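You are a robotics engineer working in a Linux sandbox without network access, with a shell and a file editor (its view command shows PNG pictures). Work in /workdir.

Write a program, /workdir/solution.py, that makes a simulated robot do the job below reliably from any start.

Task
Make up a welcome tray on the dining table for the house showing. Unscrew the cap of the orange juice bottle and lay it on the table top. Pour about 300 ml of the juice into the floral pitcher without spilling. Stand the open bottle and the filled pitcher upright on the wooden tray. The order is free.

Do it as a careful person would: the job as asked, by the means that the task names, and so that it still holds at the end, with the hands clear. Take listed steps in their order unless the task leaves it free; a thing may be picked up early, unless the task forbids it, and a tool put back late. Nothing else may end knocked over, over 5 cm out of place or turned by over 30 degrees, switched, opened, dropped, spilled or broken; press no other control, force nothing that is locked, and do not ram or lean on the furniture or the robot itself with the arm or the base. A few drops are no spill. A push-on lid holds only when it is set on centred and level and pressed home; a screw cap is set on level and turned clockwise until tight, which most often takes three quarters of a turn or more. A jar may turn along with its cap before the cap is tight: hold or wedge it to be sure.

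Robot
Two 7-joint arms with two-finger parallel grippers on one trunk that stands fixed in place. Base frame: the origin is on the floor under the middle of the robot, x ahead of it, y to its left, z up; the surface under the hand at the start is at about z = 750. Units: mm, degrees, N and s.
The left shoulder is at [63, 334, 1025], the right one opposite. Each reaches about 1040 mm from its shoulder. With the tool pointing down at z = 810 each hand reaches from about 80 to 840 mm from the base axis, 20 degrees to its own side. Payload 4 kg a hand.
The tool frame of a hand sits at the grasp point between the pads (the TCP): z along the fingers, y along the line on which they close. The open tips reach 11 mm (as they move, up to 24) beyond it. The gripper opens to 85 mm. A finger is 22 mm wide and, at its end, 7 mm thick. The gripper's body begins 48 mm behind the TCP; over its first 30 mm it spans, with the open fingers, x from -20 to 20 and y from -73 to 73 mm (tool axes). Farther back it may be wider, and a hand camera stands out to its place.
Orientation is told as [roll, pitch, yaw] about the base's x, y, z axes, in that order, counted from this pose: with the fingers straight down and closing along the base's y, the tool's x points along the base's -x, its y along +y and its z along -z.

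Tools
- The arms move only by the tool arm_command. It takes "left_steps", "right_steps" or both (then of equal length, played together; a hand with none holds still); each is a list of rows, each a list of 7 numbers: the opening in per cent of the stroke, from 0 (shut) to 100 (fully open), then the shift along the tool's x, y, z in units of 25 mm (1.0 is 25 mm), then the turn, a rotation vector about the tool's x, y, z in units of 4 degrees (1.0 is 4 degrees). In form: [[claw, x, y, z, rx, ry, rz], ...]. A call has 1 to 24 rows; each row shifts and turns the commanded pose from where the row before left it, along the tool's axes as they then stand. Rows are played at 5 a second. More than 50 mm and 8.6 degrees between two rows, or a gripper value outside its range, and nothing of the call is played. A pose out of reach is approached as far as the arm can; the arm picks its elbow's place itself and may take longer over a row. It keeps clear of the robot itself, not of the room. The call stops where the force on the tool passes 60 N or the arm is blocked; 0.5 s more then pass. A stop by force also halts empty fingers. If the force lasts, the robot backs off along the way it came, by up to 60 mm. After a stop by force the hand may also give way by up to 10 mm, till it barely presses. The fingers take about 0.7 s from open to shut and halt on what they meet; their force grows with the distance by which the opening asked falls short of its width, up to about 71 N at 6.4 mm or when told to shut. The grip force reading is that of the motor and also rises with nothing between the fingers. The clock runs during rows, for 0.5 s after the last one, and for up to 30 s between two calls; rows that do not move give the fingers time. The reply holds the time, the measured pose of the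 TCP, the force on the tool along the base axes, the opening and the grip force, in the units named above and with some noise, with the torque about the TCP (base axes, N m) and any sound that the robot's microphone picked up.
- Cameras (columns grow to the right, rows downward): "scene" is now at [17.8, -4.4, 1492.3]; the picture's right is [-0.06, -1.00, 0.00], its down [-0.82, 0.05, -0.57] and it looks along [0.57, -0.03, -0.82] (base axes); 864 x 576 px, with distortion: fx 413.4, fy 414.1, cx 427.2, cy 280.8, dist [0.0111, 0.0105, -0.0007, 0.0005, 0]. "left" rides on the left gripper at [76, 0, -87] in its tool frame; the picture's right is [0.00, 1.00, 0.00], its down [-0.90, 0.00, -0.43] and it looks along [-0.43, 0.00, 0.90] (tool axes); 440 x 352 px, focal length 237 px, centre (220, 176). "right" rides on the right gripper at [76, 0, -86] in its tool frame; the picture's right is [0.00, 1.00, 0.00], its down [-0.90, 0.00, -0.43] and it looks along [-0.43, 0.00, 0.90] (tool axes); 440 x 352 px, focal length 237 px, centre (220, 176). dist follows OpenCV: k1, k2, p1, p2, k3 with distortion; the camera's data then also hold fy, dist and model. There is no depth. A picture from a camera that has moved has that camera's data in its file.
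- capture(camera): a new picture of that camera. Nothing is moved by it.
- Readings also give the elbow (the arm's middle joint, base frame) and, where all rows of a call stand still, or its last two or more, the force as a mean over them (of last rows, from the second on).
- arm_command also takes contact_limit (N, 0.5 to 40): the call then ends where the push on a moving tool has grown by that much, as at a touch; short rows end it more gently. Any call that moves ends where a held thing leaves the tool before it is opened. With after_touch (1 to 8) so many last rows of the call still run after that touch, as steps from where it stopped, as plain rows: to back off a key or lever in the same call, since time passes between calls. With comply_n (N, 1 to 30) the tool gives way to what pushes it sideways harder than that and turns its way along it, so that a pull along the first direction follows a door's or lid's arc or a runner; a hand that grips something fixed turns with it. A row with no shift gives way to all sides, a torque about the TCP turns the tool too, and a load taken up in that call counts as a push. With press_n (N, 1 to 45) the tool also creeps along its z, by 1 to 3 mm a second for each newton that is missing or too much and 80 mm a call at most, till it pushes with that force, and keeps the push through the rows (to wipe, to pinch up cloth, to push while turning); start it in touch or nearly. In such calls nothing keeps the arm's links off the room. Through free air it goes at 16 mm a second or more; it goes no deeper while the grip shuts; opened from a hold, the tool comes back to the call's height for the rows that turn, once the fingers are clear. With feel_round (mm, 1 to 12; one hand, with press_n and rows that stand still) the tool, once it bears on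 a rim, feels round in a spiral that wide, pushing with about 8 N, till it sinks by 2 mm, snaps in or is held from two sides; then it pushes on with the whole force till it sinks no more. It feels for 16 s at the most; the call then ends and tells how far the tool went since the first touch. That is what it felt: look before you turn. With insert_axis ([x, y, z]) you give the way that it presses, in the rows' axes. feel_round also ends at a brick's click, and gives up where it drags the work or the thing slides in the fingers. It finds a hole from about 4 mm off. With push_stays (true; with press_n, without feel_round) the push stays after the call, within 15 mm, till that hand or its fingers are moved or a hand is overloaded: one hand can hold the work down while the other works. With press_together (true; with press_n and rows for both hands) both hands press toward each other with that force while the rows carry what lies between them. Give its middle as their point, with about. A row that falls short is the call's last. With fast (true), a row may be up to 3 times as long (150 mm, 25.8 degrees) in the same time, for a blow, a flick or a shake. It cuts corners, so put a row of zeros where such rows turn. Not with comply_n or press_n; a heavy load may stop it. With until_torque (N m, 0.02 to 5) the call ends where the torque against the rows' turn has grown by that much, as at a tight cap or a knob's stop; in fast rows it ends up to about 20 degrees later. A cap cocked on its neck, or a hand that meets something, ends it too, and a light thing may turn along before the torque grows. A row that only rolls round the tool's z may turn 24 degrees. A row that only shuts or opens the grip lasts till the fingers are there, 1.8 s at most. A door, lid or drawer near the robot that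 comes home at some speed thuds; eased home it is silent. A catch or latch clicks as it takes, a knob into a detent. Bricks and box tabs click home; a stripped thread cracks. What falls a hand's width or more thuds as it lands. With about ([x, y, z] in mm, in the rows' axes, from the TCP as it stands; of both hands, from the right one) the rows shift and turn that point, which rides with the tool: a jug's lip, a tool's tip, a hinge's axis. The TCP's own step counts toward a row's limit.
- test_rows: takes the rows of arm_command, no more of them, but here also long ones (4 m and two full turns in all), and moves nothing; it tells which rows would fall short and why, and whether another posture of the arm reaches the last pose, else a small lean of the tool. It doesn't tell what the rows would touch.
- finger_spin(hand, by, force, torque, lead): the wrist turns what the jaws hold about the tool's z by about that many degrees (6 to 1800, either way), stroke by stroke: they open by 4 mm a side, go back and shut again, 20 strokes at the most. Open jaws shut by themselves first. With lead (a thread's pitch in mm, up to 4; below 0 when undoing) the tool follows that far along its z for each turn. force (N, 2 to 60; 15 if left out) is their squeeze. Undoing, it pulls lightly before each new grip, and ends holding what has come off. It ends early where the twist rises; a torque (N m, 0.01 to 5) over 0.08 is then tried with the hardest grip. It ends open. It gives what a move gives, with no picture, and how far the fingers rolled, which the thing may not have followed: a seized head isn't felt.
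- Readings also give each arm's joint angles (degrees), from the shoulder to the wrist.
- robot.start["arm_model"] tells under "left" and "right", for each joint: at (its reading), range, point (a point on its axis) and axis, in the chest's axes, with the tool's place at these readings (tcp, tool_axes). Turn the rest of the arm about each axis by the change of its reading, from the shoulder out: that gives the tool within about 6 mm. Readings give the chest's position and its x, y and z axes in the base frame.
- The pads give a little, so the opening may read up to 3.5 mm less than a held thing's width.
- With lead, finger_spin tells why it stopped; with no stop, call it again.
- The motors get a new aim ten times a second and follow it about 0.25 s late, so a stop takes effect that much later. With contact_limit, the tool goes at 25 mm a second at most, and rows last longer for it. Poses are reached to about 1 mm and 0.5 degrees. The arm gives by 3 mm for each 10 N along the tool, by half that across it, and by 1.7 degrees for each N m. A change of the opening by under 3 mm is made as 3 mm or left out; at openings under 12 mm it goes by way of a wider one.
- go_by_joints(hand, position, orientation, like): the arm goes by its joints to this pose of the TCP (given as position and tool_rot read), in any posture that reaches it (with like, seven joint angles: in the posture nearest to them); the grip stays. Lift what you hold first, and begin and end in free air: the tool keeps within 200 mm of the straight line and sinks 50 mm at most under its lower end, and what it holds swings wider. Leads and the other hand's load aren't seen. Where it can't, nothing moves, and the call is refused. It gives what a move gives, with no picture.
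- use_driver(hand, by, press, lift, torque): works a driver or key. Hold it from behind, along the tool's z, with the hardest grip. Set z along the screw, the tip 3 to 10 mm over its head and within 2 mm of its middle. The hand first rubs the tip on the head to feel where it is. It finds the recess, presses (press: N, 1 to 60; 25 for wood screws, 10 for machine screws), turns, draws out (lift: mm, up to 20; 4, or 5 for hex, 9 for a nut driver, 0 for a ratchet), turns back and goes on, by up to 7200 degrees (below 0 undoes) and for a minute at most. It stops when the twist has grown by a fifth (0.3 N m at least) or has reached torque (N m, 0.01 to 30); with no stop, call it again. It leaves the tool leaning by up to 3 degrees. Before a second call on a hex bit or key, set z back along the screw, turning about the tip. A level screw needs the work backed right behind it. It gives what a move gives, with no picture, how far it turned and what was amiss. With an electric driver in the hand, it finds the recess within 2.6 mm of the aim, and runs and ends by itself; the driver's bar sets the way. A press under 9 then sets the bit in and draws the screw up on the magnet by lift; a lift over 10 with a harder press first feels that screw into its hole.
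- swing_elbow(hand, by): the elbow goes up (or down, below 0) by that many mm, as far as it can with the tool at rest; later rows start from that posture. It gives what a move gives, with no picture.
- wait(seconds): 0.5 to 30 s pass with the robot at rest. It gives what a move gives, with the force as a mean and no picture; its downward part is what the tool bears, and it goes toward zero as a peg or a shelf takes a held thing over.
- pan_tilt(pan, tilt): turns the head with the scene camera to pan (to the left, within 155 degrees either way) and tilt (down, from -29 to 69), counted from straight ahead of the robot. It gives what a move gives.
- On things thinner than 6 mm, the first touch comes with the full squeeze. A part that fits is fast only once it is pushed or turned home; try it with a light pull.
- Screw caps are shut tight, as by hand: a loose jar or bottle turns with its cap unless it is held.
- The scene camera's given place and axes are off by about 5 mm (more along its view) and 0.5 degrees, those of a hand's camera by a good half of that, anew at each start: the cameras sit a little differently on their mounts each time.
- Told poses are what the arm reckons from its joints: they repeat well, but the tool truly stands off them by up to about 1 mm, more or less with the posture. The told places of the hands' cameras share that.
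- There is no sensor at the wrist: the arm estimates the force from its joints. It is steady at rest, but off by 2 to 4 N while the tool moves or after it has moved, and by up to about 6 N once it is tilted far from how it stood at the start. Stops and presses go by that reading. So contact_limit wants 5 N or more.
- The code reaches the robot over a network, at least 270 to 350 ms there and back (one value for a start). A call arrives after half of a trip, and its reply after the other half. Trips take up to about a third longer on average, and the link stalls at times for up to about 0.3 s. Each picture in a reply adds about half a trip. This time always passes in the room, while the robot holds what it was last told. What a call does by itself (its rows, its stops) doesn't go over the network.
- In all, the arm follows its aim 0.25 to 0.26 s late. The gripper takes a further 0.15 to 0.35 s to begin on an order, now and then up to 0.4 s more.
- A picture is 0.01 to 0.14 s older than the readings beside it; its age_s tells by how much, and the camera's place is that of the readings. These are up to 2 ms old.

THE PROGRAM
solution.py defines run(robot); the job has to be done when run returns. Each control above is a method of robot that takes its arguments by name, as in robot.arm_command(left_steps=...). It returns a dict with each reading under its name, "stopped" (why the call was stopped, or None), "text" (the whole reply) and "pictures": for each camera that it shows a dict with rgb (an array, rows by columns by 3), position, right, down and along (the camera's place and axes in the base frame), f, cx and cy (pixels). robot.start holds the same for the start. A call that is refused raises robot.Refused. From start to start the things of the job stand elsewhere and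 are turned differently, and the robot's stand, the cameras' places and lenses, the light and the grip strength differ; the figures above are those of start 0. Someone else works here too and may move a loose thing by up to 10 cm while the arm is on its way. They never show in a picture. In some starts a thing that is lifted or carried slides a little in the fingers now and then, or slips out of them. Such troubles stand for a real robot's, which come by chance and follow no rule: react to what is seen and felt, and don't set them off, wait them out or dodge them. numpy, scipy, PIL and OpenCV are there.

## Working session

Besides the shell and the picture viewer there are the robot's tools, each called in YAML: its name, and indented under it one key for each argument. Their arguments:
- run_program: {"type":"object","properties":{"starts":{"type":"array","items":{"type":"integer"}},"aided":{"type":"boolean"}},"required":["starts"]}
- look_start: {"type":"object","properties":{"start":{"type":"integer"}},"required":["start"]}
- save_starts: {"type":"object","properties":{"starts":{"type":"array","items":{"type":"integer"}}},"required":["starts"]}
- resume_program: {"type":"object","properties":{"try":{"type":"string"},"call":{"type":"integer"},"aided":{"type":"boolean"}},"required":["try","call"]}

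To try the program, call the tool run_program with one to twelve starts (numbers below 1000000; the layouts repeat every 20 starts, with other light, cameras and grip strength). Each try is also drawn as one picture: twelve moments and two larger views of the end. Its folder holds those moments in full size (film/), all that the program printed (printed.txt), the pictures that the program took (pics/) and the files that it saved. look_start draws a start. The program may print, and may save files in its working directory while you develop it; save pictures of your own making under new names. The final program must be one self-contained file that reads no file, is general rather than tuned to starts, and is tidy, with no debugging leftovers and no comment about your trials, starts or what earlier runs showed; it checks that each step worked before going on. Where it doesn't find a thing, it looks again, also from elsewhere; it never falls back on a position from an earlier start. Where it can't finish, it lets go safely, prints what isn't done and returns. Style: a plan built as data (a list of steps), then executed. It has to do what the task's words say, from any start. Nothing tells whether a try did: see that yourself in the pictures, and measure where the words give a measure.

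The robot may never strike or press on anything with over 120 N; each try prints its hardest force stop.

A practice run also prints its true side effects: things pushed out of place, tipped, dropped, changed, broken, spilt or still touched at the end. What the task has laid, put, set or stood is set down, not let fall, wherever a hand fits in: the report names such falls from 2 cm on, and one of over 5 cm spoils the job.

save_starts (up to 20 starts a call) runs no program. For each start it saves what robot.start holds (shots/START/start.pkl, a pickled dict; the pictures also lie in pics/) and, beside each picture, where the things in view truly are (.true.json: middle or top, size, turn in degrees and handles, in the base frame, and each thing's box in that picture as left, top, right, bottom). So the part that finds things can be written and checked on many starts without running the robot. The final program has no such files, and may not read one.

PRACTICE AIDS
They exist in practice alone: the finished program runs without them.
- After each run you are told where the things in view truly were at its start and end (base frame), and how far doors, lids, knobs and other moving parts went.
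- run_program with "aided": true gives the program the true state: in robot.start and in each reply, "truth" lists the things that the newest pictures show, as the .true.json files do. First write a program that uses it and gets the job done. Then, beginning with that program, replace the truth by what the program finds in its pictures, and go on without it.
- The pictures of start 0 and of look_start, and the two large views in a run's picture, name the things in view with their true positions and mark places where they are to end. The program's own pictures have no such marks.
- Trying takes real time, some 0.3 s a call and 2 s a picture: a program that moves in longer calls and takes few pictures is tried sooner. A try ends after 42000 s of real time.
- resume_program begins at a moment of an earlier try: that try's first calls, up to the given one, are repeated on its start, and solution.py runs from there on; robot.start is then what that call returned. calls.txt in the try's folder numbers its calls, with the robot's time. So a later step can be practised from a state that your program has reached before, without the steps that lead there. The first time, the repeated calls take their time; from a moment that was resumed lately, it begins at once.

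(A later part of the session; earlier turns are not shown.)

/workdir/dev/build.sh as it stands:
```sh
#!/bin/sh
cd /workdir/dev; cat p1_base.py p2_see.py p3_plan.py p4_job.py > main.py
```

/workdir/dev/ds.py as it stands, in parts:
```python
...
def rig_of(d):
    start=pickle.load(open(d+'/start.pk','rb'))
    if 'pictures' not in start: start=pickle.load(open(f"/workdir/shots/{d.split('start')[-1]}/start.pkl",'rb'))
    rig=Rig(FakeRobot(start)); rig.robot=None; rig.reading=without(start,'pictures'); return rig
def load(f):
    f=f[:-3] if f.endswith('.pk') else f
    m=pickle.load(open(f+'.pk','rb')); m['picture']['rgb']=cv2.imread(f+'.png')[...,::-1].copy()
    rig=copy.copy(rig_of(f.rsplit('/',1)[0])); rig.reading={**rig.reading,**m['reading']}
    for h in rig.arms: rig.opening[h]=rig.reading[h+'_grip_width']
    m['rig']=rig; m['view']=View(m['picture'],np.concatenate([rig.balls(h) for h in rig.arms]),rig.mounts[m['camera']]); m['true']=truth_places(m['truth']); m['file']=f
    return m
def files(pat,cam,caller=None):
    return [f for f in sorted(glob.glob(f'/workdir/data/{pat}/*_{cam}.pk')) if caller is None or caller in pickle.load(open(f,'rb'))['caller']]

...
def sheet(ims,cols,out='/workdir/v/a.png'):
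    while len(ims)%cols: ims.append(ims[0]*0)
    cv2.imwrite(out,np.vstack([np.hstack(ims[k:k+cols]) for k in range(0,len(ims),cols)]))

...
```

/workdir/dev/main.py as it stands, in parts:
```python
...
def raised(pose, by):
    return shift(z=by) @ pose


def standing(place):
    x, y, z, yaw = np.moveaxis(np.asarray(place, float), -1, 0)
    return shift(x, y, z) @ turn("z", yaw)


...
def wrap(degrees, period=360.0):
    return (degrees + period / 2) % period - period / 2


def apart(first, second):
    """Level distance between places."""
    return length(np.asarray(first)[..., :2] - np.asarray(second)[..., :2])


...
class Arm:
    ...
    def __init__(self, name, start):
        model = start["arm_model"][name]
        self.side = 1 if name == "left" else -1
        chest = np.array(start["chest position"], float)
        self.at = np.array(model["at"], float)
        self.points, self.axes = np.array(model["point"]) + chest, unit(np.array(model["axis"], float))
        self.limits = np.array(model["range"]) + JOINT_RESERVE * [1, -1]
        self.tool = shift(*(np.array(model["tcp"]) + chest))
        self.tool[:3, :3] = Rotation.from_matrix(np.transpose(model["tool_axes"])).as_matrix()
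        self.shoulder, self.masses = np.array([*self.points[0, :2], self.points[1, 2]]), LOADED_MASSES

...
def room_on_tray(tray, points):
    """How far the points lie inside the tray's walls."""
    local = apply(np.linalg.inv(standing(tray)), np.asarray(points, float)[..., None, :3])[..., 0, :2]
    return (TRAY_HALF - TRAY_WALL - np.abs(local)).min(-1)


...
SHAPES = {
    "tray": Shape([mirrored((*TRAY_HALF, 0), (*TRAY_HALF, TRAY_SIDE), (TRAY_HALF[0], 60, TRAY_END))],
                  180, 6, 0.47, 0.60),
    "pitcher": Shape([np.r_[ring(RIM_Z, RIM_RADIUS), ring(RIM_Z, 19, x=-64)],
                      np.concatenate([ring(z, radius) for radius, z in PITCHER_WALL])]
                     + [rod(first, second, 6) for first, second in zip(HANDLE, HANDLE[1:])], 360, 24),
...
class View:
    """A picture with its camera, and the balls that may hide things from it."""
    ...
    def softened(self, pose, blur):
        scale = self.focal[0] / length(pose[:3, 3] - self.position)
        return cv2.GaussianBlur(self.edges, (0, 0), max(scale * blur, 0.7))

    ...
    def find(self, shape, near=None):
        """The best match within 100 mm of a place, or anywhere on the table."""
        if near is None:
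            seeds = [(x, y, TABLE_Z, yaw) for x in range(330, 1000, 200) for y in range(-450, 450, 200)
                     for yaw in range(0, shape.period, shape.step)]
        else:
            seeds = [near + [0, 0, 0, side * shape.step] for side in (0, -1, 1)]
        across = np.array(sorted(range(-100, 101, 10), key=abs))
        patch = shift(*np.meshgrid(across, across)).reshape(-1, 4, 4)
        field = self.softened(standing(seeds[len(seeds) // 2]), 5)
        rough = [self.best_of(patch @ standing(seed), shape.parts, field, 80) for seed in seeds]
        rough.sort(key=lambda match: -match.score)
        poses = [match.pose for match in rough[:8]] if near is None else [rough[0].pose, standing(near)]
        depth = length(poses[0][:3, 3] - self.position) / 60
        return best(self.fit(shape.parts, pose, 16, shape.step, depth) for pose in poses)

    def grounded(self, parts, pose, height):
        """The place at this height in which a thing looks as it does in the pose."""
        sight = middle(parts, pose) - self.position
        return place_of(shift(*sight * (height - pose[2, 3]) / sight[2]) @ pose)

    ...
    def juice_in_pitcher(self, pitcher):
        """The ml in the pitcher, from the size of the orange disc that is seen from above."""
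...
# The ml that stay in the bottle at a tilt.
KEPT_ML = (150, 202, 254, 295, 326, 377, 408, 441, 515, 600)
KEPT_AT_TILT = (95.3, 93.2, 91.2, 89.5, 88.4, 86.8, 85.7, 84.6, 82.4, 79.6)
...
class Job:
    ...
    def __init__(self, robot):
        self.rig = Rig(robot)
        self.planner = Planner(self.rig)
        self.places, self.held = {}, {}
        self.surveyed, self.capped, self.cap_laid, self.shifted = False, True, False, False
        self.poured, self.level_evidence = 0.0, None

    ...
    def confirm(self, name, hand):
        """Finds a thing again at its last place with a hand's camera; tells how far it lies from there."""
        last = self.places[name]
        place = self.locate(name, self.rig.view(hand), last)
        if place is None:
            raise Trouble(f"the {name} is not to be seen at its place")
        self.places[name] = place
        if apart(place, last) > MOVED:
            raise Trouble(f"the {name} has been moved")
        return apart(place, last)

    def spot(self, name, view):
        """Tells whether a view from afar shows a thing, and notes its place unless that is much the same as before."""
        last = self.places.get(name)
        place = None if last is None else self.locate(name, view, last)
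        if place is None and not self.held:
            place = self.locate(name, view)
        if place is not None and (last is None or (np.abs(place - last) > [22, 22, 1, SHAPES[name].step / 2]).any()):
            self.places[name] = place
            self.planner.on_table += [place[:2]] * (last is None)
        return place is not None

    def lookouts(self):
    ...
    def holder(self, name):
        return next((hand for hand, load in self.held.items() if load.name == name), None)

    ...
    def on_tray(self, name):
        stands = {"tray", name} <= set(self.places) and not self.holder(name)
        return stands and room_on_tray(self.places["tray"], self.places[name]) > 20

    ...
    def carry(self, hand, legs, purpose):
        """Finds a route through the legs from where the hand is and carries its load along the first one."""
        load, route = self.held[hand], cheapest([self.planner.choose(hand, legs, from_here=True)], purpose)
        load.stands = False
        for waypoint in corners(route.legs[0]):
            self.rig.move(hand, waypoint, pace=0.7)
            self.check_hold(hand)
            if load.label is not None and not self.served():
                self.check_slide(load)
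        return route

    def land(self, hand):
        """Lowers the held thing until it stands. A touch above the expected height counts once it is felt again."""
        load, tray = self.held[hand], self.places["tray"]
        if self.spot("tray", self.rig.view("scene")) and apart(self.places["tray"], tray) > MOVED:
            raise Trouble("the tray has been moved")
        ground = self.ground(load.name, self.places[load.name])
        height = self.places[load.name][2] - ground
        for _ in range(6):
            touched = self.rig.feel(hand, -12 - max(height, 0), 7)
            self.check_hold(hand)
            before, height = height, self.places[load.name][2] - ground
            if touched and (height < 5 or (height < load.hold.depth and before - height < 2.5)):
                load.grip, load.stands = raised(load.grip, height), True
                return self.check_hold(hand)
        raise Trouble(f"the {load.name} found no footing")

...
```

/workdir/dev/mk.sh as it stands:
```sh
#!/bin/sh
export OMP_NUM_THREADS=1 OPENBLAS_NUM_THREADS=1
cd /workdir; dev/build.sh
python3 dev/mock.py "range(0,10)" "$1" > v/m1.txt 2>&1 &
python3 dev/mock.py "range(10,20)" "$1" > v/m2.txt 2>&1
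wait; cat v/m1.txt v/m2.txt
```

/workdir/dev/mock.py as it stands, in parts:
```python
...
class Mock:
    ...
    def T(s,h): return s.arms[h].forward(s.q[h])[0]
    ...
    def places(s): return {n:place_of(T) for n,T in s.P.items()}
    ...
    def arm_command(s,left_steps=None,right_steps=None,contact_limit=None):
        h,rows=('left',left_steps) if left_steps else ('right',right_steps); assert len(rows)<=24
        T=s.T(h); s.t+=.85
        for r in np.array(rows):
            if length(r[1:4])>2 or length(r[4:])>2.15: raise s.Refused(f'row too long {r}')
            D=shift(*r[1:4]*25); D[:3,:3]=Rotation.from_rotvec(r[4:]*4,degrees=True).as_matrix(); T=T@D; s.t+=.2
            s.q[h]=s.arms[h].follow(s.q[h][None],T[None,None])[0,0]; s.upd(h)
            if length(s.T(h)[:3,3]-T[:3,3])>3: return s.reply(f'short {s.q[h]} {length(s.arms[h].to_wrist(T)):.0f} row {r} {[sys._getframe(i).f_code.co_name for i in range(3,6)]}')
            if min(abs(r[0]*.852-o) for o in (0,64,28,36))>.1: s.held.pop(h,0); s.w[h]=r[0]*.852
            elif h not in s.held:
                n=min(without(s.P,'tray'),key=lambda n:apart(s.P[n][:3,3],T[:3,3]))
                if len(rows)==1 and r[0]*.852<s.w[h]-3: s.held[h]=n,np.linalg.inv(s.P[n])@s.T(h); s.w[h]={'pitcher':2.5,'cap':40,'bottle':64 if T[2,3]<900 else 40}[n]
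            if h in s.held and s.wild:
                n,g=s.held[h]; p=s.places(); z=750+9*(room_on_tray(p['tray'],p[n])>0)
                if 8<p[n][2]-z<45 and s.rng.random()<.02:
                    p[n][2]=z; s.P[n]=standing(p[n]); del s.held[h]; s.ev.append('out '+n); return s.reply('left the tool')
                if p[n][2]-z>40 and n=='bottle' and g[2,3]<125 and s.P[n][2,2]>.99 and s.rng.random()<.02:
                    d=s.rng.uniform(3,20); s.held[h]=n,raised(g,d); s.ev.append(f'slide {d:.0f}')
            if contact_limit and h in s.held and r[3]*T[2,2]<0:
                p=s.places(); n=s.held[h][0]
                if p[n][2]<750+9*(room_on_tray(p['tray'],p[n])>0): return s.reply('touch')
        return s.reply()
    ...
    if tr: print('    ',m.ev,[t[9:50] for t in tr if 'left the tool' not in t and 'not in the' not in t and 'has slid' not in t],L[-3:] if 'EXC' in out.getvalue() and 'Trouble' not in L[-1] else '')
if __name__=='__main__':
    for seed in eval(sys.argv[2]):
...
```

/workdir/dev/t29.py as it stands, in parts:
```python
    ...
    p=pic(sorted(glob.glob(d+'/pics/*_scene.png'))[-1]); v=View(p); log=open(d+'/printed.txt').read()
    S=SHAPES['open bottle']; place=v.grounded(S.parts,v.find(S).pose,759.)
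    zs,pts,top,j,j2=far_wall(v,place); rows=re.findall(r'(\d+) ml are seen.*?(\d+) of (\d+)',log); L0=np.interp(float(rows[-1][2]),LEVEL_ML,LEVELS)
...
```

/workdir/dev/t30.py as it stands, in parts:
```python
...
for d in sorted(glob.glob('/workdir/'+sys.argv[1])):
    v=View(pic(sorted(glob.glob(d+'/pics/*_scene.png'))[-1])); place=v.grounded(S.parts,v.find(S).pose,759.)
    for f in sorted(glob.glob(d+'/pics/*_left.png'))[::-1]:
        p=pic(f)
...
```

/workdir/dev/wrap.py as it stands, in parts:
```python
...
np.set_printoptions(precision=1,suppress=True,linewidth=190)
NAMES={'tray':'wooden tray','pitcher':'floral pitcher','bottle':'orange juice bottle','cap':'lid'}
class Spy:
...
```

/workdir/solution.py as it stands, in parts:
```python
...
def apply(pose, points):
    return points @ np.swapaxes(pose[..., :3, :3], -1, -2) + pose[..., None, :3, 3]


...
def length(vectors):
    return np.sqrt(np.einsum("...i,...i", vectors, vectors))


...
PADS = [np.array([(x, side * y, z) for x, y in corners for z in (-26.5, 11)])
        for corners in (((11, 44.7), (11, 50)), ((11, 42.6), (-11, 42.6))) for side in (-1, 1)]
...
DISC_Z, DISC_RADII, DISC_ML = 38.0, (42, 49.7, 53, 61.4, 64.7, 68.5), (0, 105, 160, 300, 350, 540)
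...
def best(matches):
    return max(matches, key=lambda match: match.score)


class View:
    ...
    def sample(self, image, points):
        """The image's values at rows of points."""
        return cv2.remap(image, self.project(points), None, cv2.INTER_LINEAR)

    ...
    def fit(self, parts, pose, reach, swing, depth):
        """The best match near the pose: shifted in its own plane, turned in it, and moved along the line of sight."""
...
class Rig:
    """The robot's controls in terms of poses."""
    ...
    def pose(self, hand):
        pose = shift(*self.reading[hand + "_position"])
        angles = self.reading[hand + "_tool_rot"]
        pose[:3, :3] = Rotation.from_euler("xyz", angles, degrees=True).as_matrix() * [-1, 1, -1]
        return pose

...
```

View /workdir/v/a.png

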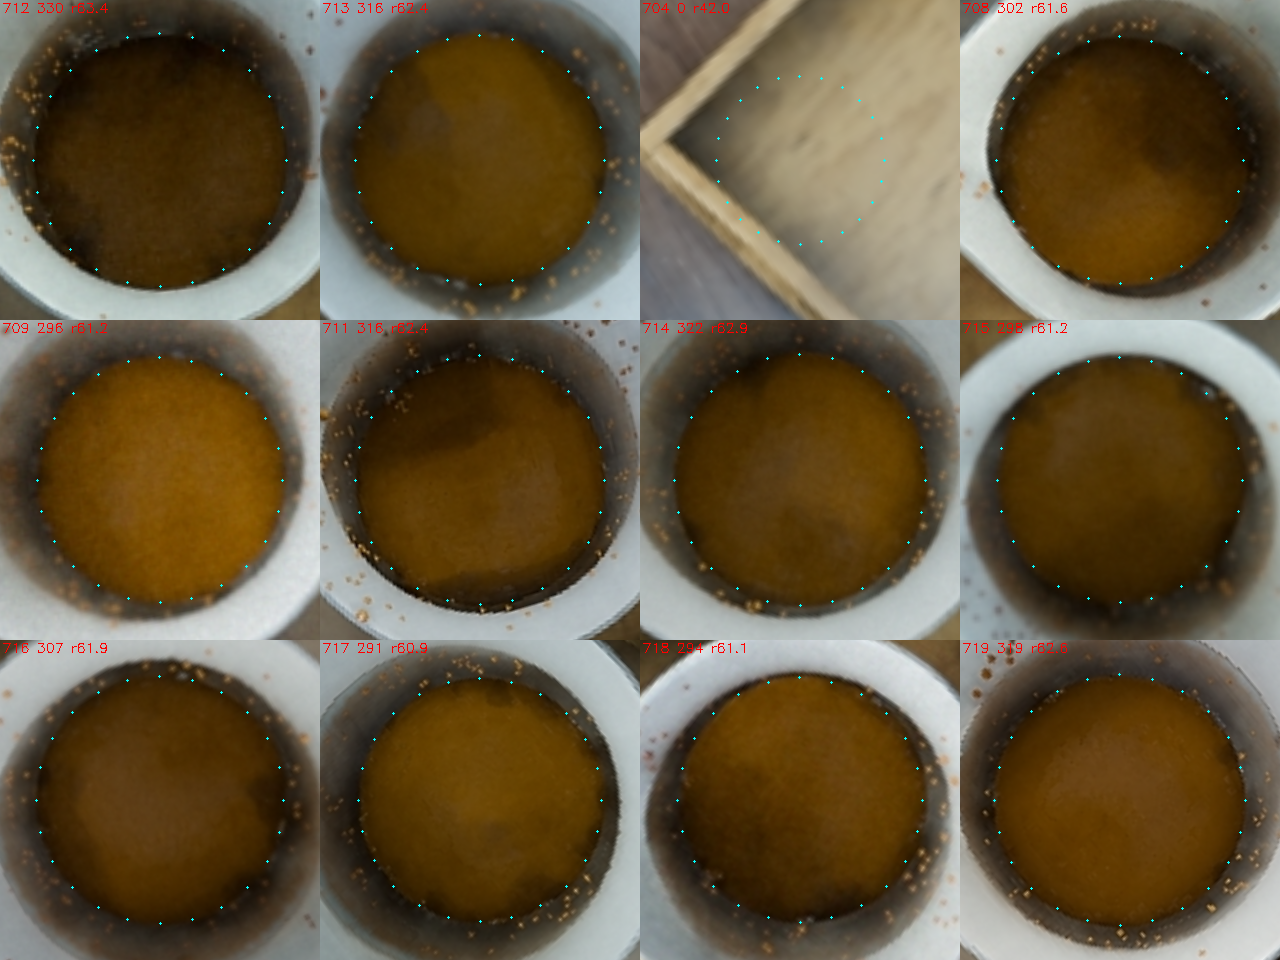

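View /workdir/runs/018_start709/film.png

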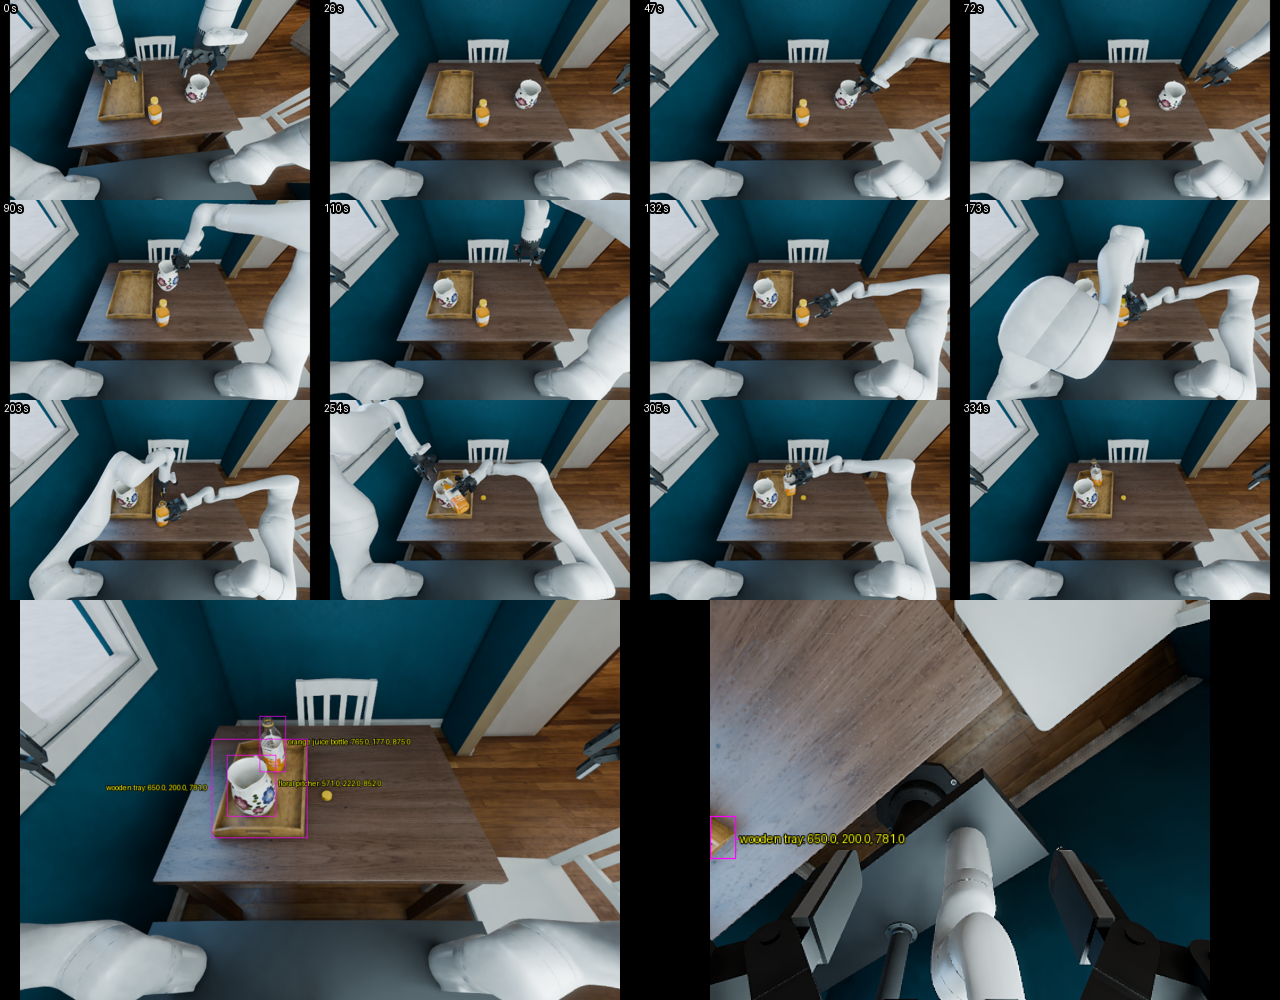

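```bash
cd /workdir; cp solution.py keep/solution_v1_12of12.py; python3 - <<'E'
def sub(p,*pairs):
    s=open(p).read()
    for a,b in pairs:
        assert s.count(a)==1,(p,a,s.count(a))
        s=s.replace(a,b)
    open(p,'w').write(s)
sub('dev/p3_plan.py',('KEPT_ML = (150, 202, 254, 295, 326, 377, 408, 441, 515, 600)','KEPT_ML = (142, 193, 245, 288, 320, 363, 390, 436, 509, 594)'))
sub('dev/p4_job.py',
('        self.places, self.held = {}, {}\n','        self.places, self.held, self.set_down = {}, {}, set()\n'),
('''        stands = {"tray", name} <= set(self.places) and not self.holder(name)
''','''        """Whether a thing stands on the tray and was set down there; one that fell there has to be taken up again."""
        stands = name in self.set_down and not self.holder(name)
'''),
('''        load.stands = False
        for waypoint''','''        load.stands = False
        self.set_down.discard(load.name)
        for waypoint'''),
('''                load.grip, load.stands = raised(load.grip, height), True
''','''                load.grip, load.stands = raised(load.grip, height), True
                self.set_down.add(load.name)
'''))
sub('dev/mock.py',("if 8<p[n][2]-z<45 and s.rng.random()<.02:","if (8<p[n][2]-z<45 and s.rng.random()<.02) or (45<p[n][2]-z<100 and room_on_tray(p['tray'],p[n])>80 and n!='cap' and s.P[n][2,2]>.999 and s.rng.random()<.02):"),
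 ("s.ev.append('out '+n)","s.ev.append('out '+n+'@tray'*int(z>750))"))
E
dev/build.sh; awk 'length>120 {print FILENAME":"FNR": "length}' dev/main.py
cd dev; python3 - <<'E'
from ds import *
import json
d='/workdir/runs/018_start704'
def pic(f):
    p=json.load(open(f[:-4]+'.json')); p['rgb']=cv2.imread(f)[...,::-1].copy(); return p
S=SHAPES['pitcher']
for f in sorted(glob.glob(d+'/pics/*_scene.png'))[1:]:
    v=View(pic(f)); m=v.find(S); print(f[-13:],round(m.score,2),v.grounded(S.parts,m.pose,759.))
for f in sorted(glob.glob(d+'/pics/*_left.png'))[-4:]:
    p=pic(f); v=View(p); m=v.find(S,np.array([531,434,759,-89.])); pl=v.grounded(S.parts,m.pose,759.); print(f[-12:],p['position'],round(m.score,2),pl,round(v.juice_in_pitcher(pl)))
cv2.imwrite('/workdir/v/a.png',cv2.resize(cv2.imread(f),None,fx=1.6,fy=1.6))
E
cd ..; timeout 500 dev/mk.sh "[0,123,124,125,126]" > v/m.txt; grep -c Done v/m.txt; grep -c "Not done\|EXC" v/m.txt; grep -c "@tray" v/m.txt; grep -v "Done" v/m.txt | grep -v '\[\] $' | cut -c1-220 | head -20
```

```text
007_scene.png 0.72 [ 524.7 -163.   759.  -105.6]
030_scene.png 0.26 [504.1 395.6 759.   27.1]
040_scene.png 0.69 [542.3 456.1 759.  -89.5]
086_scene.png 0.31 [521.1 105.6 759.   43.3]
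097_scene.png 0.69 [542.3 455.9 759.  -89.5]
136_scene.png 0.69 [542.  455.7 759.  -89.2]
147_scene.png 0.31 [464.  359.5 759.   28.8]
107_left.png [541.9, 449.4, 1119.4] 0.82 [531.7 428.  759.  -89. ] 0
117_left.png [541.9, 449.3, 1119.5] 0.83 [531.3 428.1 759.  -89. ] 186
118_left.png [541.9, 449.3, 1119.5] 0.83 [531.3 428.1 759.  -89. ] 184
128_left.png [541.9, 449.3, 1119.5] 0.83 [531.7 428.  759.  -89. ] 333
100
0
54
     ['slide 9', 'slide 8', 'out bottle@tray'] ['there is no free way to pour'] 
     ['out pitcher@tray', 'out pitcher@tray', 'out cap', 'slide 7'] ['the left hand did not get through: short '] 
     ['out pitcher@tray', 'out bottle@tray', 'slide 14'] ['the left hand did not get through: short '] 
     ['out pitcher@tray', 'out pitcher@tray', 'out pitcher@tray', 'out cap', 'out bottle', 'out bottle@tray', 'out bottle@tray', 'slide 7'] ['there is no free way to pour', 'there is no free way to pour'] 
```

View /workdir/v/a.png

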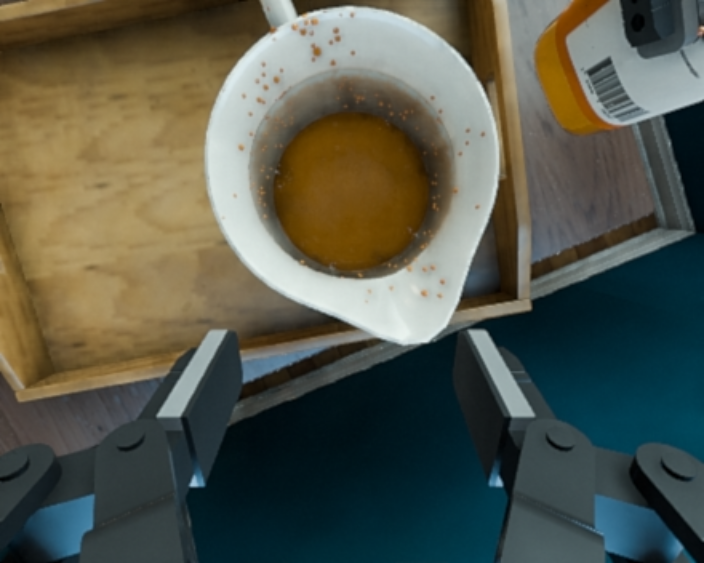

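```bash
cd /workdir/dev; cat > t31.py <<'E'
from ds import *
import json
out=[]
for d in sorted(glob.glob('/workdir/data/01[0-5]*')):
    fs=files(d.split('/')[-1],'scene')
    if not fs: continue
    m=load(fs[-1]); v=m['view']; row=[]
    for n,s in (('pitcher','pitcher'),('bottle','bottle' if m['capped'] else 'open bottle'),('tray','tray')):
        t=m['true'][n]; S=SHAPES[s]; r=v.find(S,t); p=v.grounded(S.parts,r.pose,t[2]); row.append(apart(p,t) if r.score>.45 else np.nan)
    out.append(row)
out=np.array(out); print(len(out)); print(np.sort(out,0).T.round())
E
timeout 500 python3 t31.py
```

```text
68
[[ 0.  2.  3.  3.  3.  3.  3.  3.  4.  4.  4.  4.  4.  5.  5.  5.  5.  5.  5.  5.  5.  5.  6.  6.  7.  7.  7.  7.  7.  7.  7.  7.  7.  7.  7.  7.  7.  8.  8.  8.  8.  8.  9.  9.  9.  9.
  10. 10. 10. 10. 10. 10. 11. 11. 11. 11. 12. 12. 13. 13. 14. 16. 17. 19. 19. 20. 22. 23.]
 [ 1.  2.  2.  2.  2.  3.  3.  3.  3.  4.  4.  4.  4.  4.  4.  4.  4.  4.  5.  5.  5.  5.  5.  5.  5.  6.  6.  6.  6.  6.  6.  6.  6.  7.  7.  7.  8.  8.  8.  8.  8.  8.  9.  9.  9.  9.
   9. 10. 10. 10. 10. 10. 11. 11. 11. 11. 12. 12. 14. 14. 16. 16. 16. 16. 17. 17. 19. nan]
 [ 1.  1.  1.  2.  2.  2.  3.  3.  3.  3.  3.  3.  3.  3.  4.  4.  4.  4.  5.  5.  5.  5.  5.  5.  5.  5.  6.  6.  6.  6.  7.  7.  7.  7.  8.  8.  8.  8.  8.  8.  8.  8.  8.  9.  9.  9.
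   9.  9. 10. 10. 10. 10. 10. 10. 11. 11. 11. 12. 12. 13. 13. 14. 15. 17. 18. 19. 20. 21.]]
```

```bash
cd /workdir; python3 - <<'E'
def sub(p,*pairs):
    s=open(p).read()
    for a,b in pairs:
        assert s.count(a)==1,(p,a,s.count(a))
        s=s.replace(a,b)
    open(p,'w').write(s)
sub('dev/p2_see.py',('for y in range(-450, 450, 200)','for y in range(-500, 600, 200)'),
('self.softened(standing(seeds[len(seeds) // 2]), 5)','self.softened(standing(np.mean(seeds, 0)), 5)'))
sub('dev/p4_job.py',
('self.places, self.held, self.set_down = {}, {}, set()','self.places, self.sighted, self.held, self.set_down = {}, {}, {}, set()'),
('"""Tells whether a view from afar shows a thing, and notes its place unless that is much the same as before."""',
 '"""Tells whether a view from afar shows a thing; notes its place unless it was known or sighted about there."""'),
('''        if place is not None and (last is None or (np.abs(place - last) > [22, 22, 1, SHAPES[name].step / 2]).any()):
            self.places[name] = place
            self.planner.on_table += [place[:2]] * (last is None)
        return place is not None
''','''        if place is None:
            return False
        if last is None:
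            self.planner.on_table.append(place[:2])
        earlier = [known for known in (last, self.sighted.get(name)) if known is not None]
        if all((np.abs(place - known) > [22, 22, 1, SHAPES[name].step / 2]).any() for known in earlier):
            self.places[name] = self.sighted[name] = place
        return True
'''))
E
dev/build.sh; awk 'length>120 {print FILENAME":"FNR": "length}' dev/main.py
cd dev; cat > t32.py <<'E'
from ds import *
import time
bad=0; n=0; sc={}; T=0
for d in sorted(glob.glob('/workdir/data/01[0-5]*'))[int(sys.argv[1])::2]:
    fs=files(d.split('/')[-1],'scene')
    for f in (fs[:1]+fs[-1:]):
        m=load(f); v=m['view']
        for k,s in (('pitcher','pitcher'),('bottle','bottle' if m['capped'] else 'open bottle'),('tray','tray')):
            t=m['true'][k]; S=SHAPES[s]; t0=time.process_time(); r=v.find(S); T=max(T,time.process_time()-t0); p=v.grounded(S.parts,r.pose,t[2]); n+=1
            if apart(p,t)>30 or r.score<S.anywhere or abs(wrap(p[3]-t[3],S.period))>25: print(f[14:],s,round(r.score,2),p,t,m['truth'][{'pitcher':'floral pitcher','bottle':'orange juice bottle','tray':'wooden tray'}[k]]['tilt'],flush=True)
            else: sc.setdefault(s,[]).append(r.score)
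print(n,{k:(round(min(x),2),round(np.median(x),2)) for k,x in sc.items()},round(T,1))
E
export OMP_NUM_THREADS=1 OPENBLAS_NUM_THREADS=1; (timeout 560 python3 t32.py 0 > ../v/g0.txt &  timeout 560 python3 t32.py 1 > ../v/g1.txt; wait); cat ../v/g0.txt ../v/g1.txt | cut -c1-260
```

```text
012_start204/116_scene.pk open bottle 0.49 [494.4 370.7 759.    4.6] [498. 373. 759.   5.] 0
013_start217/133_scene.pk open bottle 0.46 [477.  374.6 759.   82. ] [475. 373. 759.  -4.] 0
015_start504/106_scene.pk open bottle 0.45 [496.7 386.4 759.   79.1] [505. 386. 759. -11.] 0
015_start512/110_scene.pk open bottle 0.53 [534.2 170.8 759.  -13.6] [536. 174. 759. -13.] 0
204 {'pitcher': (np.float64(0.57), np.float64(0.7)), 'bottle': (np.float64(0.71), np.float64(0.81)), 'tray': (np.float64(0.66), np.float64(0.77)), 'open bottle': (np.float64(0.54), np.float64(0.63))} 2.3
012_start209/183_scene.pk open bottle 0.5 [ 767.1 -134.8  749.    -0.5] [ 770. -129.  749. -105.] 3
204 {'pitcher': (np.float64(0.63), np.float64(0.7)), 'bottle': (np.float64(0.73), np.float64(0.8)), 'tray': (np.float64(0.66), np.float64(0.77)), 'open bottle': (np.float64(0.54), np.float64(0.64))} 2.4
```

```bash
cd /workdir; timeout 540 dev/mk.sh "[0,27,28,127,128]" > v/m.txt; grep -c Done v/m.txt; grep -c "Not done\|EXC" v/m.txt; grep "Not done\|EXC" v/m.txt | cut -c1-200; grep -o "ml=[0-9]*" v/m.txt | sort | uniq -c; cp dev/main.py solution.py; python3 -c "import solution"; md5sum solution.py; grep -n "open(\|import \|truth\|TODO" solution.py
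```

```text
100
0
    100 ml=300
f0074a9d2d26c730626ff20699545da4  solution.py
6:from collections import Counter, namedtuple
7:from contextlib import suppress
8:from dataclasses import dataclass
10:import cv2
11:import numpy as np
12:from scipy.spatial.transform import Rotation
```

run_program:
  starts: [800,801,802,803,804,805,806,807,809,810,811,819]

```text
start 800: the program ran to its end; ended at 305 s after 126 calls; force stops 0; side effects: none; picture: runs/019_start800/film.png
truly, at the start (base frame, mm): orange juice bottle middle [301.0, -303.0, 866.0], turned 178.0 degrees; dining table top top [670.0, -90.0, 750.0], turned 90.0 degrees; floral pitcher middle [495.0, -317.0, 843.0], turned -105.0 degrees; wooden tray middle [545.0, 298.0, 781.0], turned -9.0 degrees; lid middle [301.0, -303.0, 979.0], turned 178.0 degrees
truly, at the end (base frame, mm): orange juice bottle middle [425.0, 272.0, 875.0], turned -167.0 degrees; dining table top top [670.0, -90.0, 750.0], turned 90.0 degrees; floral pitcher middle [627.0, 257.0, 852.0], turned -106.0 degrees; wooden tray middle [545.0, 298.0, 781.0], turned -9.0 degrees
Next: find the tray, the pitcher and the bottle
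Next: stand the pitcher on the tray
Next: find the tray, the pitcher and the bottle
Next: take hold of the shut bottle
Next: unscrew the cap
Next: put the cap down
Next: find the tray, the pitcher and the bottle
Next: pour 300 ml into the pitcher
230 ml are seen in the pitcher; 232 of 662 ml were due.
288 ml are seen in the pitcher; 300 of 662 ml were due.
Next: stand the bottle on the tray
Next: find the tray, the pitcher and the bottle
Done.

start 801: the program ran to its end; ended at 318 s after 125 calls; force stops 0; side effects: none; picture: runs/019_start801/film.png
truly, at the start (base frame, mm): orange juice bottle middle [647.0, -36.0, 866.0], turned -97.0 degrees; dining table top top [670.0, 10.0, 750.0], turned 90.0 degrees; floral pitcher middle [519.0, -238.0, 843.0], turned 85.0 degrees; wooden tray middle [650.0, 250.0, 781.0], turned 0.0 degrees; lid middle [647.0, -36.0, 979.0], turned -97.0 degrees
truly, at the end (base frame, mm): orange juice bottle middle [543.0, 226.0, 875.0], turned -93.0 degrees; dining table top top [670.0, 10.0, 750.0], turned 90.0 degrees; floral pitcher middle [738.0, 252.0, 852.0], turned 108.0 degrees; wooden tray middle [650.0, 250.0, 781.0], turned 0.0 degrees
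Next: find the tray, the pitcher and the bottle
Next: stand the pitcher on the tray
Next: find the tray, the pitcher and the bottle
Next: take hold of the shut bottle
Next: unscrew the cap
Next: put the cap down
Next: find the tray, the pitcher and the bottle
Next: pour 300 ml into the pitcher
151 ml are seen in the pitcher; 144 of 574 ml were due.
286 ml are seen in the pitcher; 300 of 574 ml were due.
Next: stand the bottle on the tray
Next: find the tray, the pitcher and the bottle
Done.

start 802: the program ran to its end; ended at 411 s after 167 calls; force stops 0; side effects: none; picture: runs/019_start802/film.png
truly, at the start (base frame, mm): orange juice bottle middle [541.0, -332.0, 866.0], turned 21.0 degrees; dining table top top [670.0, -40.0, 750.0], turned 90.0 degrees; floral pitcher middle [455.0, -133.0, 843.0], turned -115.0 degrees; wooden tray middle [523.0, 297.0, 781.0], turned 95.0 degrees; lid middle [541.0, -332.0, 979.0], turned 21.0 degrees
truly, at the end (base frame, mm): orange juice bottle middle [551.0, 197.0, 875.0], turned 26.0 degrees; dining table top top [670.0, -40.0, 750.0], turned 90.0 degrees; floral pitcher middle [497.0, 380.0, 852.0], turned -112.0 degrees; wooden tray middle [523.0, 297.0, 781.0], turned 95.0 degrees
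Next: find the tray, the pitcher and the bottle
Next: stand the pitcher on the tray
Next: find the tray, the pitcher and the bottle
Next: take hold of the shut bottle
Next: find the tray, the pitcher and the bottle
Next: take hold of the shut bottle
Next: unscrew the cap
Next: put the cap down
Next: find the tray, the pitcher and the bottle
Next: pour 300 ml into the pitcher
Trouble: the bottle has slid in the fingers
Next: find the tray, the pitcher and the bottle
Next: take hold of the open bottle
Next: find the tray, the pitcher and the bottle
Next: take hold of the open bottle
Next: pour 300 ml into the pitcher
188 ml are seen in the pitcher; 189 of 619 ml were due.
303 ml are seen in the pitcher; 300 of 619 ml were due.
Next: stand the bottle on the tray
Next: find the tray, the pitcher and the bottle
Done.

start 803: the program ran to its end; ended at 360 s after 136 calls; force stops 0; side effects: none; picture: runs/019_start803/film.png
truly, at the start (base frame, mm): orange juice bottle middle [340.0, -86.0, 866.0], turned -14.0 degrees; dining table top top [620.0, -40.0, 750.0], turned 90.0 degrees; floral pitcher middle [489.0, -307.0, 843.0], turned -104.0 degrees; wooden tray middle [468.0, 279.0, 781.0], turned -90.0 degrees; lid middle [340.0, -86.0, 979.0], turned -14.0 degrees
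truly, at the end (base frame, mm): orange juice bottle middle [442.0, 158.0, 875.0], turned 8.0 degrees; dining table top top [620.0, -40.0, 750.0], turned 90.0 degrees; floral pitcher middle [477.0, 374.0, 852.0], turned -91.0 degrees; wooden tray middle [468.0, 279.0, 781.0], turned -90.0 degrees
Next: find the tray, the pitcher and the bottle
Next: stand the pitcher on the tray
Next: find the tray, the pitcher and the bottle
Next: take hold of the shut bottle
Next: find the tray, the pitcher and the bottle
Next: take hold of the shut bottle
Next: unscrew the cap
Next: put the cap down
Next: find the tray, the pitcher and the bottle
Next: pour 300 ml into the pitcher
271 ml are seen in the pitcher; 163 of 593 ml were due.
315 ml are seen in the pitcher; 300 of 593 ml were due.
Next: stand the bottle on the tray
Next: find the tray, the pitcher and the bottle
Done.

start 804: the program ran to its end; ended at 299 s after 129 calls; force stops 0; side effects: none; picture: runs/019_start804/film.png
truly, at the start (base frame, mm): orange juice bottle middle [459.0, 109.0, 866.0], turned 9.0 degrees; dining table top top [670.0, 10.0, 750.0], turned 90.0 degrees; floral pitcher middle [517.0, -197.0, 843.0], turned -105.0 degrees; wooden tray middle [617.0, 382.0, 781.0], turned -13.0 degrees; lid middle [459.0, 109.0, 979.0], turned 9.0 degrees
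truly, at the end (base frame, mm): orange juice bottle middle [511.0, 389.0, 875.0], turned -12.0 degrees; dining table top top [670.0, 10.0, 750.0], turned 90.0 degrees; floral pitcher middle [688.0, 325.0, 852.0], turned -140.0 degrees; wooden tray middle [617.0, 382.0, 781.0], turned -13.0 degrees
Next: find the tray, the pitcher and the bottle
Next: stand the pitcher on the tray
Next: find the tray, the pitcher and the bottle
Next: take hold of the shut bottle
Next: unscrew the cap
Next: put the cap down
Next: find the tray, the pitcher and the bottle
Next: pour 300 ml into the pitcher
Trouble: the right hand did not get through: stopped in row 5 (right hand): the held thing left the tool; the commanded pose is now the measured one
Next: find the tray, the pitcher and the bottle
Next: take hold of the open bottle
Next: pour 300 ml into the pitcher
298 ml are seen in the pitcher; -20 of 410 ml were due.
Next: stand the bottle on the tray
Next: find the tray, the pitcher and the bottle
Done.

start 805: the program ran to its end; ended at 302 s after 120 calls; force stops 0; side effects: none; picture: runs/019_start805/film.png
truly, at the start (base frame, mm): orange juice bottle middle [303.0, -82.0, 866.0], turned 130.0 degrees; dining table top top [620.0, -90.0, 750.0], turned 90.0 degrees; floral pitcher middle [486.0, -191.0, 843.0], turned -174.0 degrees; wooden tray middle [636.0, 283.0, 781.0], turned -174.0 degrees; lid middle [303.0, -82.0, 979.0], turned 130.0 degrees
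truly, at the end (base frame, mm): orange juice bottle middle [534.0, 314.0, 875.0], turned 77.0 degrees; dining table top top [620.0, -90.0, 750.0], turned 90.0 degrees; floral pitcher middle [716.0, 263.0, 852.0], turned -160.0 degrees; wooden tray middle [636.0, 283.0, 781.0], turned -174.0 degrees
Next: find the tray, the pitcher and the bottle
Next: stand the pitcher on the tray
Next: find the tray, the pitcher and the bottle
Next: take hold of the shut bottle
Next: unscrew the cap
Next: put the cap down
Next: find the tray, the pitcher and the bottle
Next: pour 300 ml into the pitcher
245 ml are seen in the pitcher; 240 of 670 ml were due.
300 ml are seen in the pitcher; 300 of 670 ml were due.
Next: stand the bottle on the tray
Next: find the tray, the pitcher and the bottle
Done.

start 806: the program ran to its end; ended at 371 s after 148 calls; force stops 0; side effects: none; picture: runs/019_start806/film.png
truly, at the start (base frame, mm): orange juice bottle middle [584.0, 2.0, 866.0], turned -145.0 degrees; floral pitcher middle [439.0, -237.0, 843.0], turned -99.0 degrees; wooden tray middle [600.0, 250.0, 781.0], turned 0.0 degrees; lid middle [584.0, 2.0, 979.0], turned -145.0 degrees
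truly, at the end (base frame, mm): orange juice bottle middle [471.0, 217.0, 875.0], turned -171.0 degrees; dining table top top [620.0, 10.0, 750.0], turned 90.0 degrees; floral pitcher middle [664.0, 250.0, 852.0], turned -96.0 degrees; wooden tray middle [600.0, 250.0, 781.0], turned 0.0 degrees
Next: find the tray, the pitcher and the bottle
Next: stand the pitcher on the tray
Next: find the tray, the pitcher and the bottle
Next: take hold of the shut bottle
Next: find the tray, the pitcher and the bottle
Next: take hold of the shut bottle
Next: unscrew the cap
Next: put the cap down
Next: find the tray, the pitcher and the bottle
Next: pour 300 ml into the pitcher
172 ml are seen in the pitcher; 175 of 605 ml were due.
300 ml are seen in the pitcher; 300 of 605 ml were due.
Next: stand the bottle on the tray
Next: find the tray, the pitcher and the bottle
Done.

start 807: the program ran to its end; ended at 332 s after 128 calls; force stops 0; side effects: none; picture: runs/019_start807/film.png
truly, at the start (base frame, mm): orange juice bottle middle [497.0, -367.0, 866.0], turned -168.0 degrees; dining table top top [670.0, -90.0, 750.0], turned 90.0 degrees; floral pitcher middle [510.0, -138.0, 843.0], turned -167.0 degrees; wooden tray middle [650.0, 150.0, 781.0], turned 0.0 degrees; lid middle [497.0, -367.0, 979.0], turned -168.0 degrees
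truly, at the end (base frame, mm): orange juice bottle middle [513.0, 195.0, 875.0], turned -15.0 degrees; dining table top top [670.0, -90.0, 750.0], turned 90.0 degrees; floral pitcher middle [716.0, 137.0, 852.0], turned -166.0 degrees; wooden tray middle [650.0, 150.0, 781.0], turned 0.0 degrees
Next: find the tray, the pitcher and the bottle
Next: stand the pitcher on the tray
Next: find the tray, the pitcher and the bottle
Next: take hold of the shut bottle
Next: unscrew the cap
Next: put the cap down
Next: find the tray, the pitcher and the bottle
Next: pour 300 ml into the pitcher
121 ml are seen in the pitcher; 132 of 562 ml were due.
301 ml are seen in the pitcher; 300 of 559 ml were due.
Next: stand the bottle on the tray
Next: find the tray, the pitcher and the bottle
Done.

start 809: the program ran to its end; ended at 328 s after 126 calls; force stops 0; side effects: none; picture: runs/019_start809/film.png
truly, at the start (base frame, mm): orange juice bottle middle [394.0, -25.0, 866.0], turned -68.0 degrees; dining table top top [670.0, -40.0, 750.0], turned 90.0 degrees; floral pitcher middle [564.0, -341.0, 843.0], turned -18.0 degrees; wooden tray middle [650.0, 200.0, 781.0], turned 0.0 degrees; lid middle [394.0, -25.0, 979.0], turned -68.0 degrees
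truly, at the end (base frame, mm): orange juice bottle middle [772.0, 131.0, 875.0], turned -89.0 degrees; dining table top top [670.0, -40.0, 750.0], turned 90.0 degrees; floral pitcher middle [565.0, 236.0, 852.0], turned -34.0 degrees; wooden tray middle [650.0, 200.0, 781.0], turned 0.0 degrees
Next: find the tray, the pitcher and the bottle
Next: stand the pitcher on the tray
Trouble: the pitcher has been moved
Next: find the tray, the pitcher and the bottle
Next: stand the pitcher on the tray
Next: find the tray, the pitcher and the bottle
Next: take hold of the shut bottle
Next: unscrew the cap
Next: put the cap down
Next: find the tray, the pitcher and the bottle
Next: pour 300 ml into the pitcher
168 ml are seen in the pitcher; 177 of 607 ml were due.
287 ml are seen in the pitcher; 300 of 607 ml were due.
Next: stand the bottle on the tray
Next: find the tray, the pitcher and the bottle
Done.

start 810: the program ran to its end; ended at 359 s after 148 calls; force stops 0; side effects: none; picture: runs/019_start810/film.png
truly, at the start (base frame, mm): orange juice bottle middle [395.0, -128.0, 866.0], turned 178.0 degrees; dining table top top [620.0, -40.0, 750.0], turned 90.0 degrees; floral pitcher middle [432.0, -335.0, 843.0], turned -174.0 degrees; wooden tray middle [421.0, 261.0, 781.0], turned -69.0 degrees; lid middle [395.0, -128.0, 979.0], turned 177.0 degrees
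truly, at the end (base frame, mm): orange juice bottle middle [373.0, 314.0, 875.0], turned 120.0 degrees; dining table top top [620.0, -40.0, 750.0], turned 90.0 degrees; floral pitcher middle [487.0, 165.0, 852.0], turned -165.0 degrees; wooden tray middle [421.0, 261.0, 781.0], turned -69.0 degrees
Next: find the tray, the pitcher and the bottle
Next: stand the pitcher on the tray
Trouble: the pitcher has been moved
Next: find the tray, the pitcher and the bottle
Next: stand the pitcher on the tray
Next: find the tray, the pitcher and the bottle
Next: take hold of the shut bottle
Next: unscrew the cap
Next: put the cap down
Next: find the tray, the pitcher and the bottle
Next: pour 300 ml into the pitcher
298 ml are seen in the pitcher; 21 of 451 ml were due.
Next: stand the bottle on the tray
Next: find the tray, the pitcher and the bottle
Next: take hold of the open bottle
Next: find the tray, the pitcher and the bottle
Done.

start 811: the program ran to its end; ended at 372 s after 159 calls; force stops 0; side effects: none; picture: runs/019_start811/film.png
truly, at the start (base frame, mm): orange juice bottle middle [388.0, -67.0, 866.0], turned -25.0 degrees; dining table top top [670.0, 10.0, 750.0], turned 90.0 degrees; floral pitcher middle [605.0, -245.0, 843.0], turned -77.0 degrees; wooden tray middle [650.0, 250.0, 781.0], turned 0.0 degrees; lid middle [388.0, -67.0, 979.0], turned -25.0 degrees
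truly, at the end (base frame, mm): orange juice bottle middle [547.0, 299.0, 875.0], turned -7.0 degrees; dining table top top [670.0, 10.0, 750.0], turned 90.0 degrees; floral pitcher middle [749.0, 237.0, 852.0], turned -65.0 degrees; wooden tray middle [650.0, 250.0, 781.0], turned 0.0 degrees
Next: find the tray, the pitcher and the bottle
Next: stand the pitcher on the tray
Trouble: the left hand did not get through: stopped in row 5 (left hand): the held thing left the tool; the commanded pose is now the measured one
Next: find the tray, the pitcher and the bottle
Next: stand the pitcher on the tray
Next: find the tray, the pitcher and the bottle
Next: take hold of the shut bottle
Next: find the tray, the pitcher and the bottle
Next: take hold of the shut bottle
Next: unscrew the cap
Next: put the cap down
Next: find the tray, the pitcher and the bottle
Next: pour 300 ml into the pitcher
210 ml are seen in the pitcher; 151 of 581 ml were due.
315 ml are seen in the pitcher; 300 of 581 ml were due.
Next: stand the bottle on the tray
Next: find the tray, the pitcher and the bottle
Done.

start 819: the program ran to its end; ended at 336 s after 137 calls; force stops 0; side effects: none; picture: runs/019_start819/film.png
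truly, at the start (base frame, mm): orange juice bottle middle [357.0, -5.0, 866.0], turned 148.0 degrees; dining table top top [670.0, 10.0, 750.0], turned 90.0 degrees; floral pitcher middle [584.0, -234.0, 843.0], turned -45.0 degrees; wooden tray middle [593.0, 376.0, 781.0], turned -173.0 degrees; lid middle [357.0, -5.0, 979.0], turned 148.0 degrees
truly, at the end (base frame, mm): orange juice bottle middle [486.0, 388.0, 875.0], turned 176.0 degrees; dining table top top [670.0, 10.0, 750.0], turned 90.0 degrees; floral pitcher middle [694.0, 348.0, 852.0], turned -43.0 degrees; wooden tray middle [593.0, 376.0, 781.0], turned -173.0 degrees
Next: find the tray, the pitcher and the bottle
Next: stand the pitcher on the tray
Next: find the tray, the pitcher and the bottle
Next: take hold of the shut bottle
Next: find the tray, the pitcher and the bottle
Next: take hold of the shut bottle
Next: unscrew the cap
Next: put the cap down
Next: find the tray, the pitcher and the bottle
Next: pour 300 ml into the pitcher
212 ml are seen in the pitcher; 220 of 650 ml were due.
274 ml are seen in the pitcher; 300 of 650 ml were due.
Next: stand the bottle on the tray
Next: find the tray, the pitcher and the bottle
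Done.
```

```bash
cd /workdir; mkdir -p keep/r19; cp -r runs/019_* keep/r19/; cp solution.py keep/solution_v2.py; cat > dev/un.py <<'E'
"""Pictures of unaided runs."""
from ds import *
import json,re
def pic(f):
    p=json.load(open(f[:-4]+'.json')); p['rgb']=cv2.imread(f)[...,::-1].copy(); return p
def tool_of(p,hand):
    """Tool pose from a hand camera's told place."""
    s=start_of(); q=s['pictures'][hand]; C=lambda q:np.block([[np.array([q['right'],q['down'],q['along']]).T,np.array(q['position'])[:,None]],[np.array([[0,0,0,1]])]])
    rig=Rig.__new__(Rig); rig.reading=s
    return C(p)@np.linalg.inv(C(q))@rig.pose(hand)
@functools.cache
def start_of(): return pickle.load(open('/workdir/shots/0/start.pkl','rb'))
@functools.cache
def mount(d,hand):
    p=pic(f'{d}/pics/000_{hand}.png'); v=View(p); pose=tool_of(p,hand); score,seen=v.fit(PADS,pose,8,0,10)
    return v.axes@(pose-seen)[:3,3]*(score>.45)
def pour_views(d):
    """(file, view, pitcher place) of the pictures taken from the watching pose."""
    fs=sorted(glob.glob(d+'/pics/*_left.png')); P=[json.load(open(f[:-4]+'.json'))['position'] for f in fs]
    k=max(i for i in range(1,len(fs)) if length(np.subtract(P[i],P[i-1]))<.5 and P[i][2]>1105 and int(fs[i][-12:-9])-int(fs[i-1][-12:-9])>5)
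    fs=[f for f,q in zip(fs,P) if length(np.subtract(q,P[k]))<1]; S=SHAPES['pitcher']; v=View(pic(fs[0]),mount=mount(d,'left'))
    m=best(v.find(S,np.array([*P[k][:2],759,y])) for y in range(0,360,60)); place=v.grounded(S.parts,m.pose,759.)
    return [(f,View(pic(f),mount=mount(d,'left')),place) for f in fs]
def disc_tile(f,v,place):
    g=np.arange(-80,80,.5); X,Y=np.meshgrid(g,g)
    im=v.sample(cv2.imread(f),apply(standing(place),np.dstack([X,Y,0*X+DISC_Z]))).copy()
    ml=v.juice_in_pitcher(place); r=np.interp(ml,DISC_ML,DISC_RADII)
    for a in range(0,360,15): cv2.circle(im,(int(160+2*r*np.cos(np.radians(a))),int(160+2*r*np.sin(np.radians(a)))),1,(255,255,0),-1)
    cv2.putText(im,f"{f.split('start')[-1][:3]} {f[-12:-9]} {ml:.0f} r{r:.1f}",(2,12),0,0.45,(0,0,255),1); return im
if __name__=='__main__':
    ims=[]
    for d in sorted(glob.glob('/workdir/'+sys.argv[1])):
        ims+=[disc_tile(*x) for x in pour_views(d)[1::2]]
    sheet(ims,int(sys.argv[2]))
E
cd dev; python3 un.py "keep/r19/019*" 6
```

```text
(no output)
```

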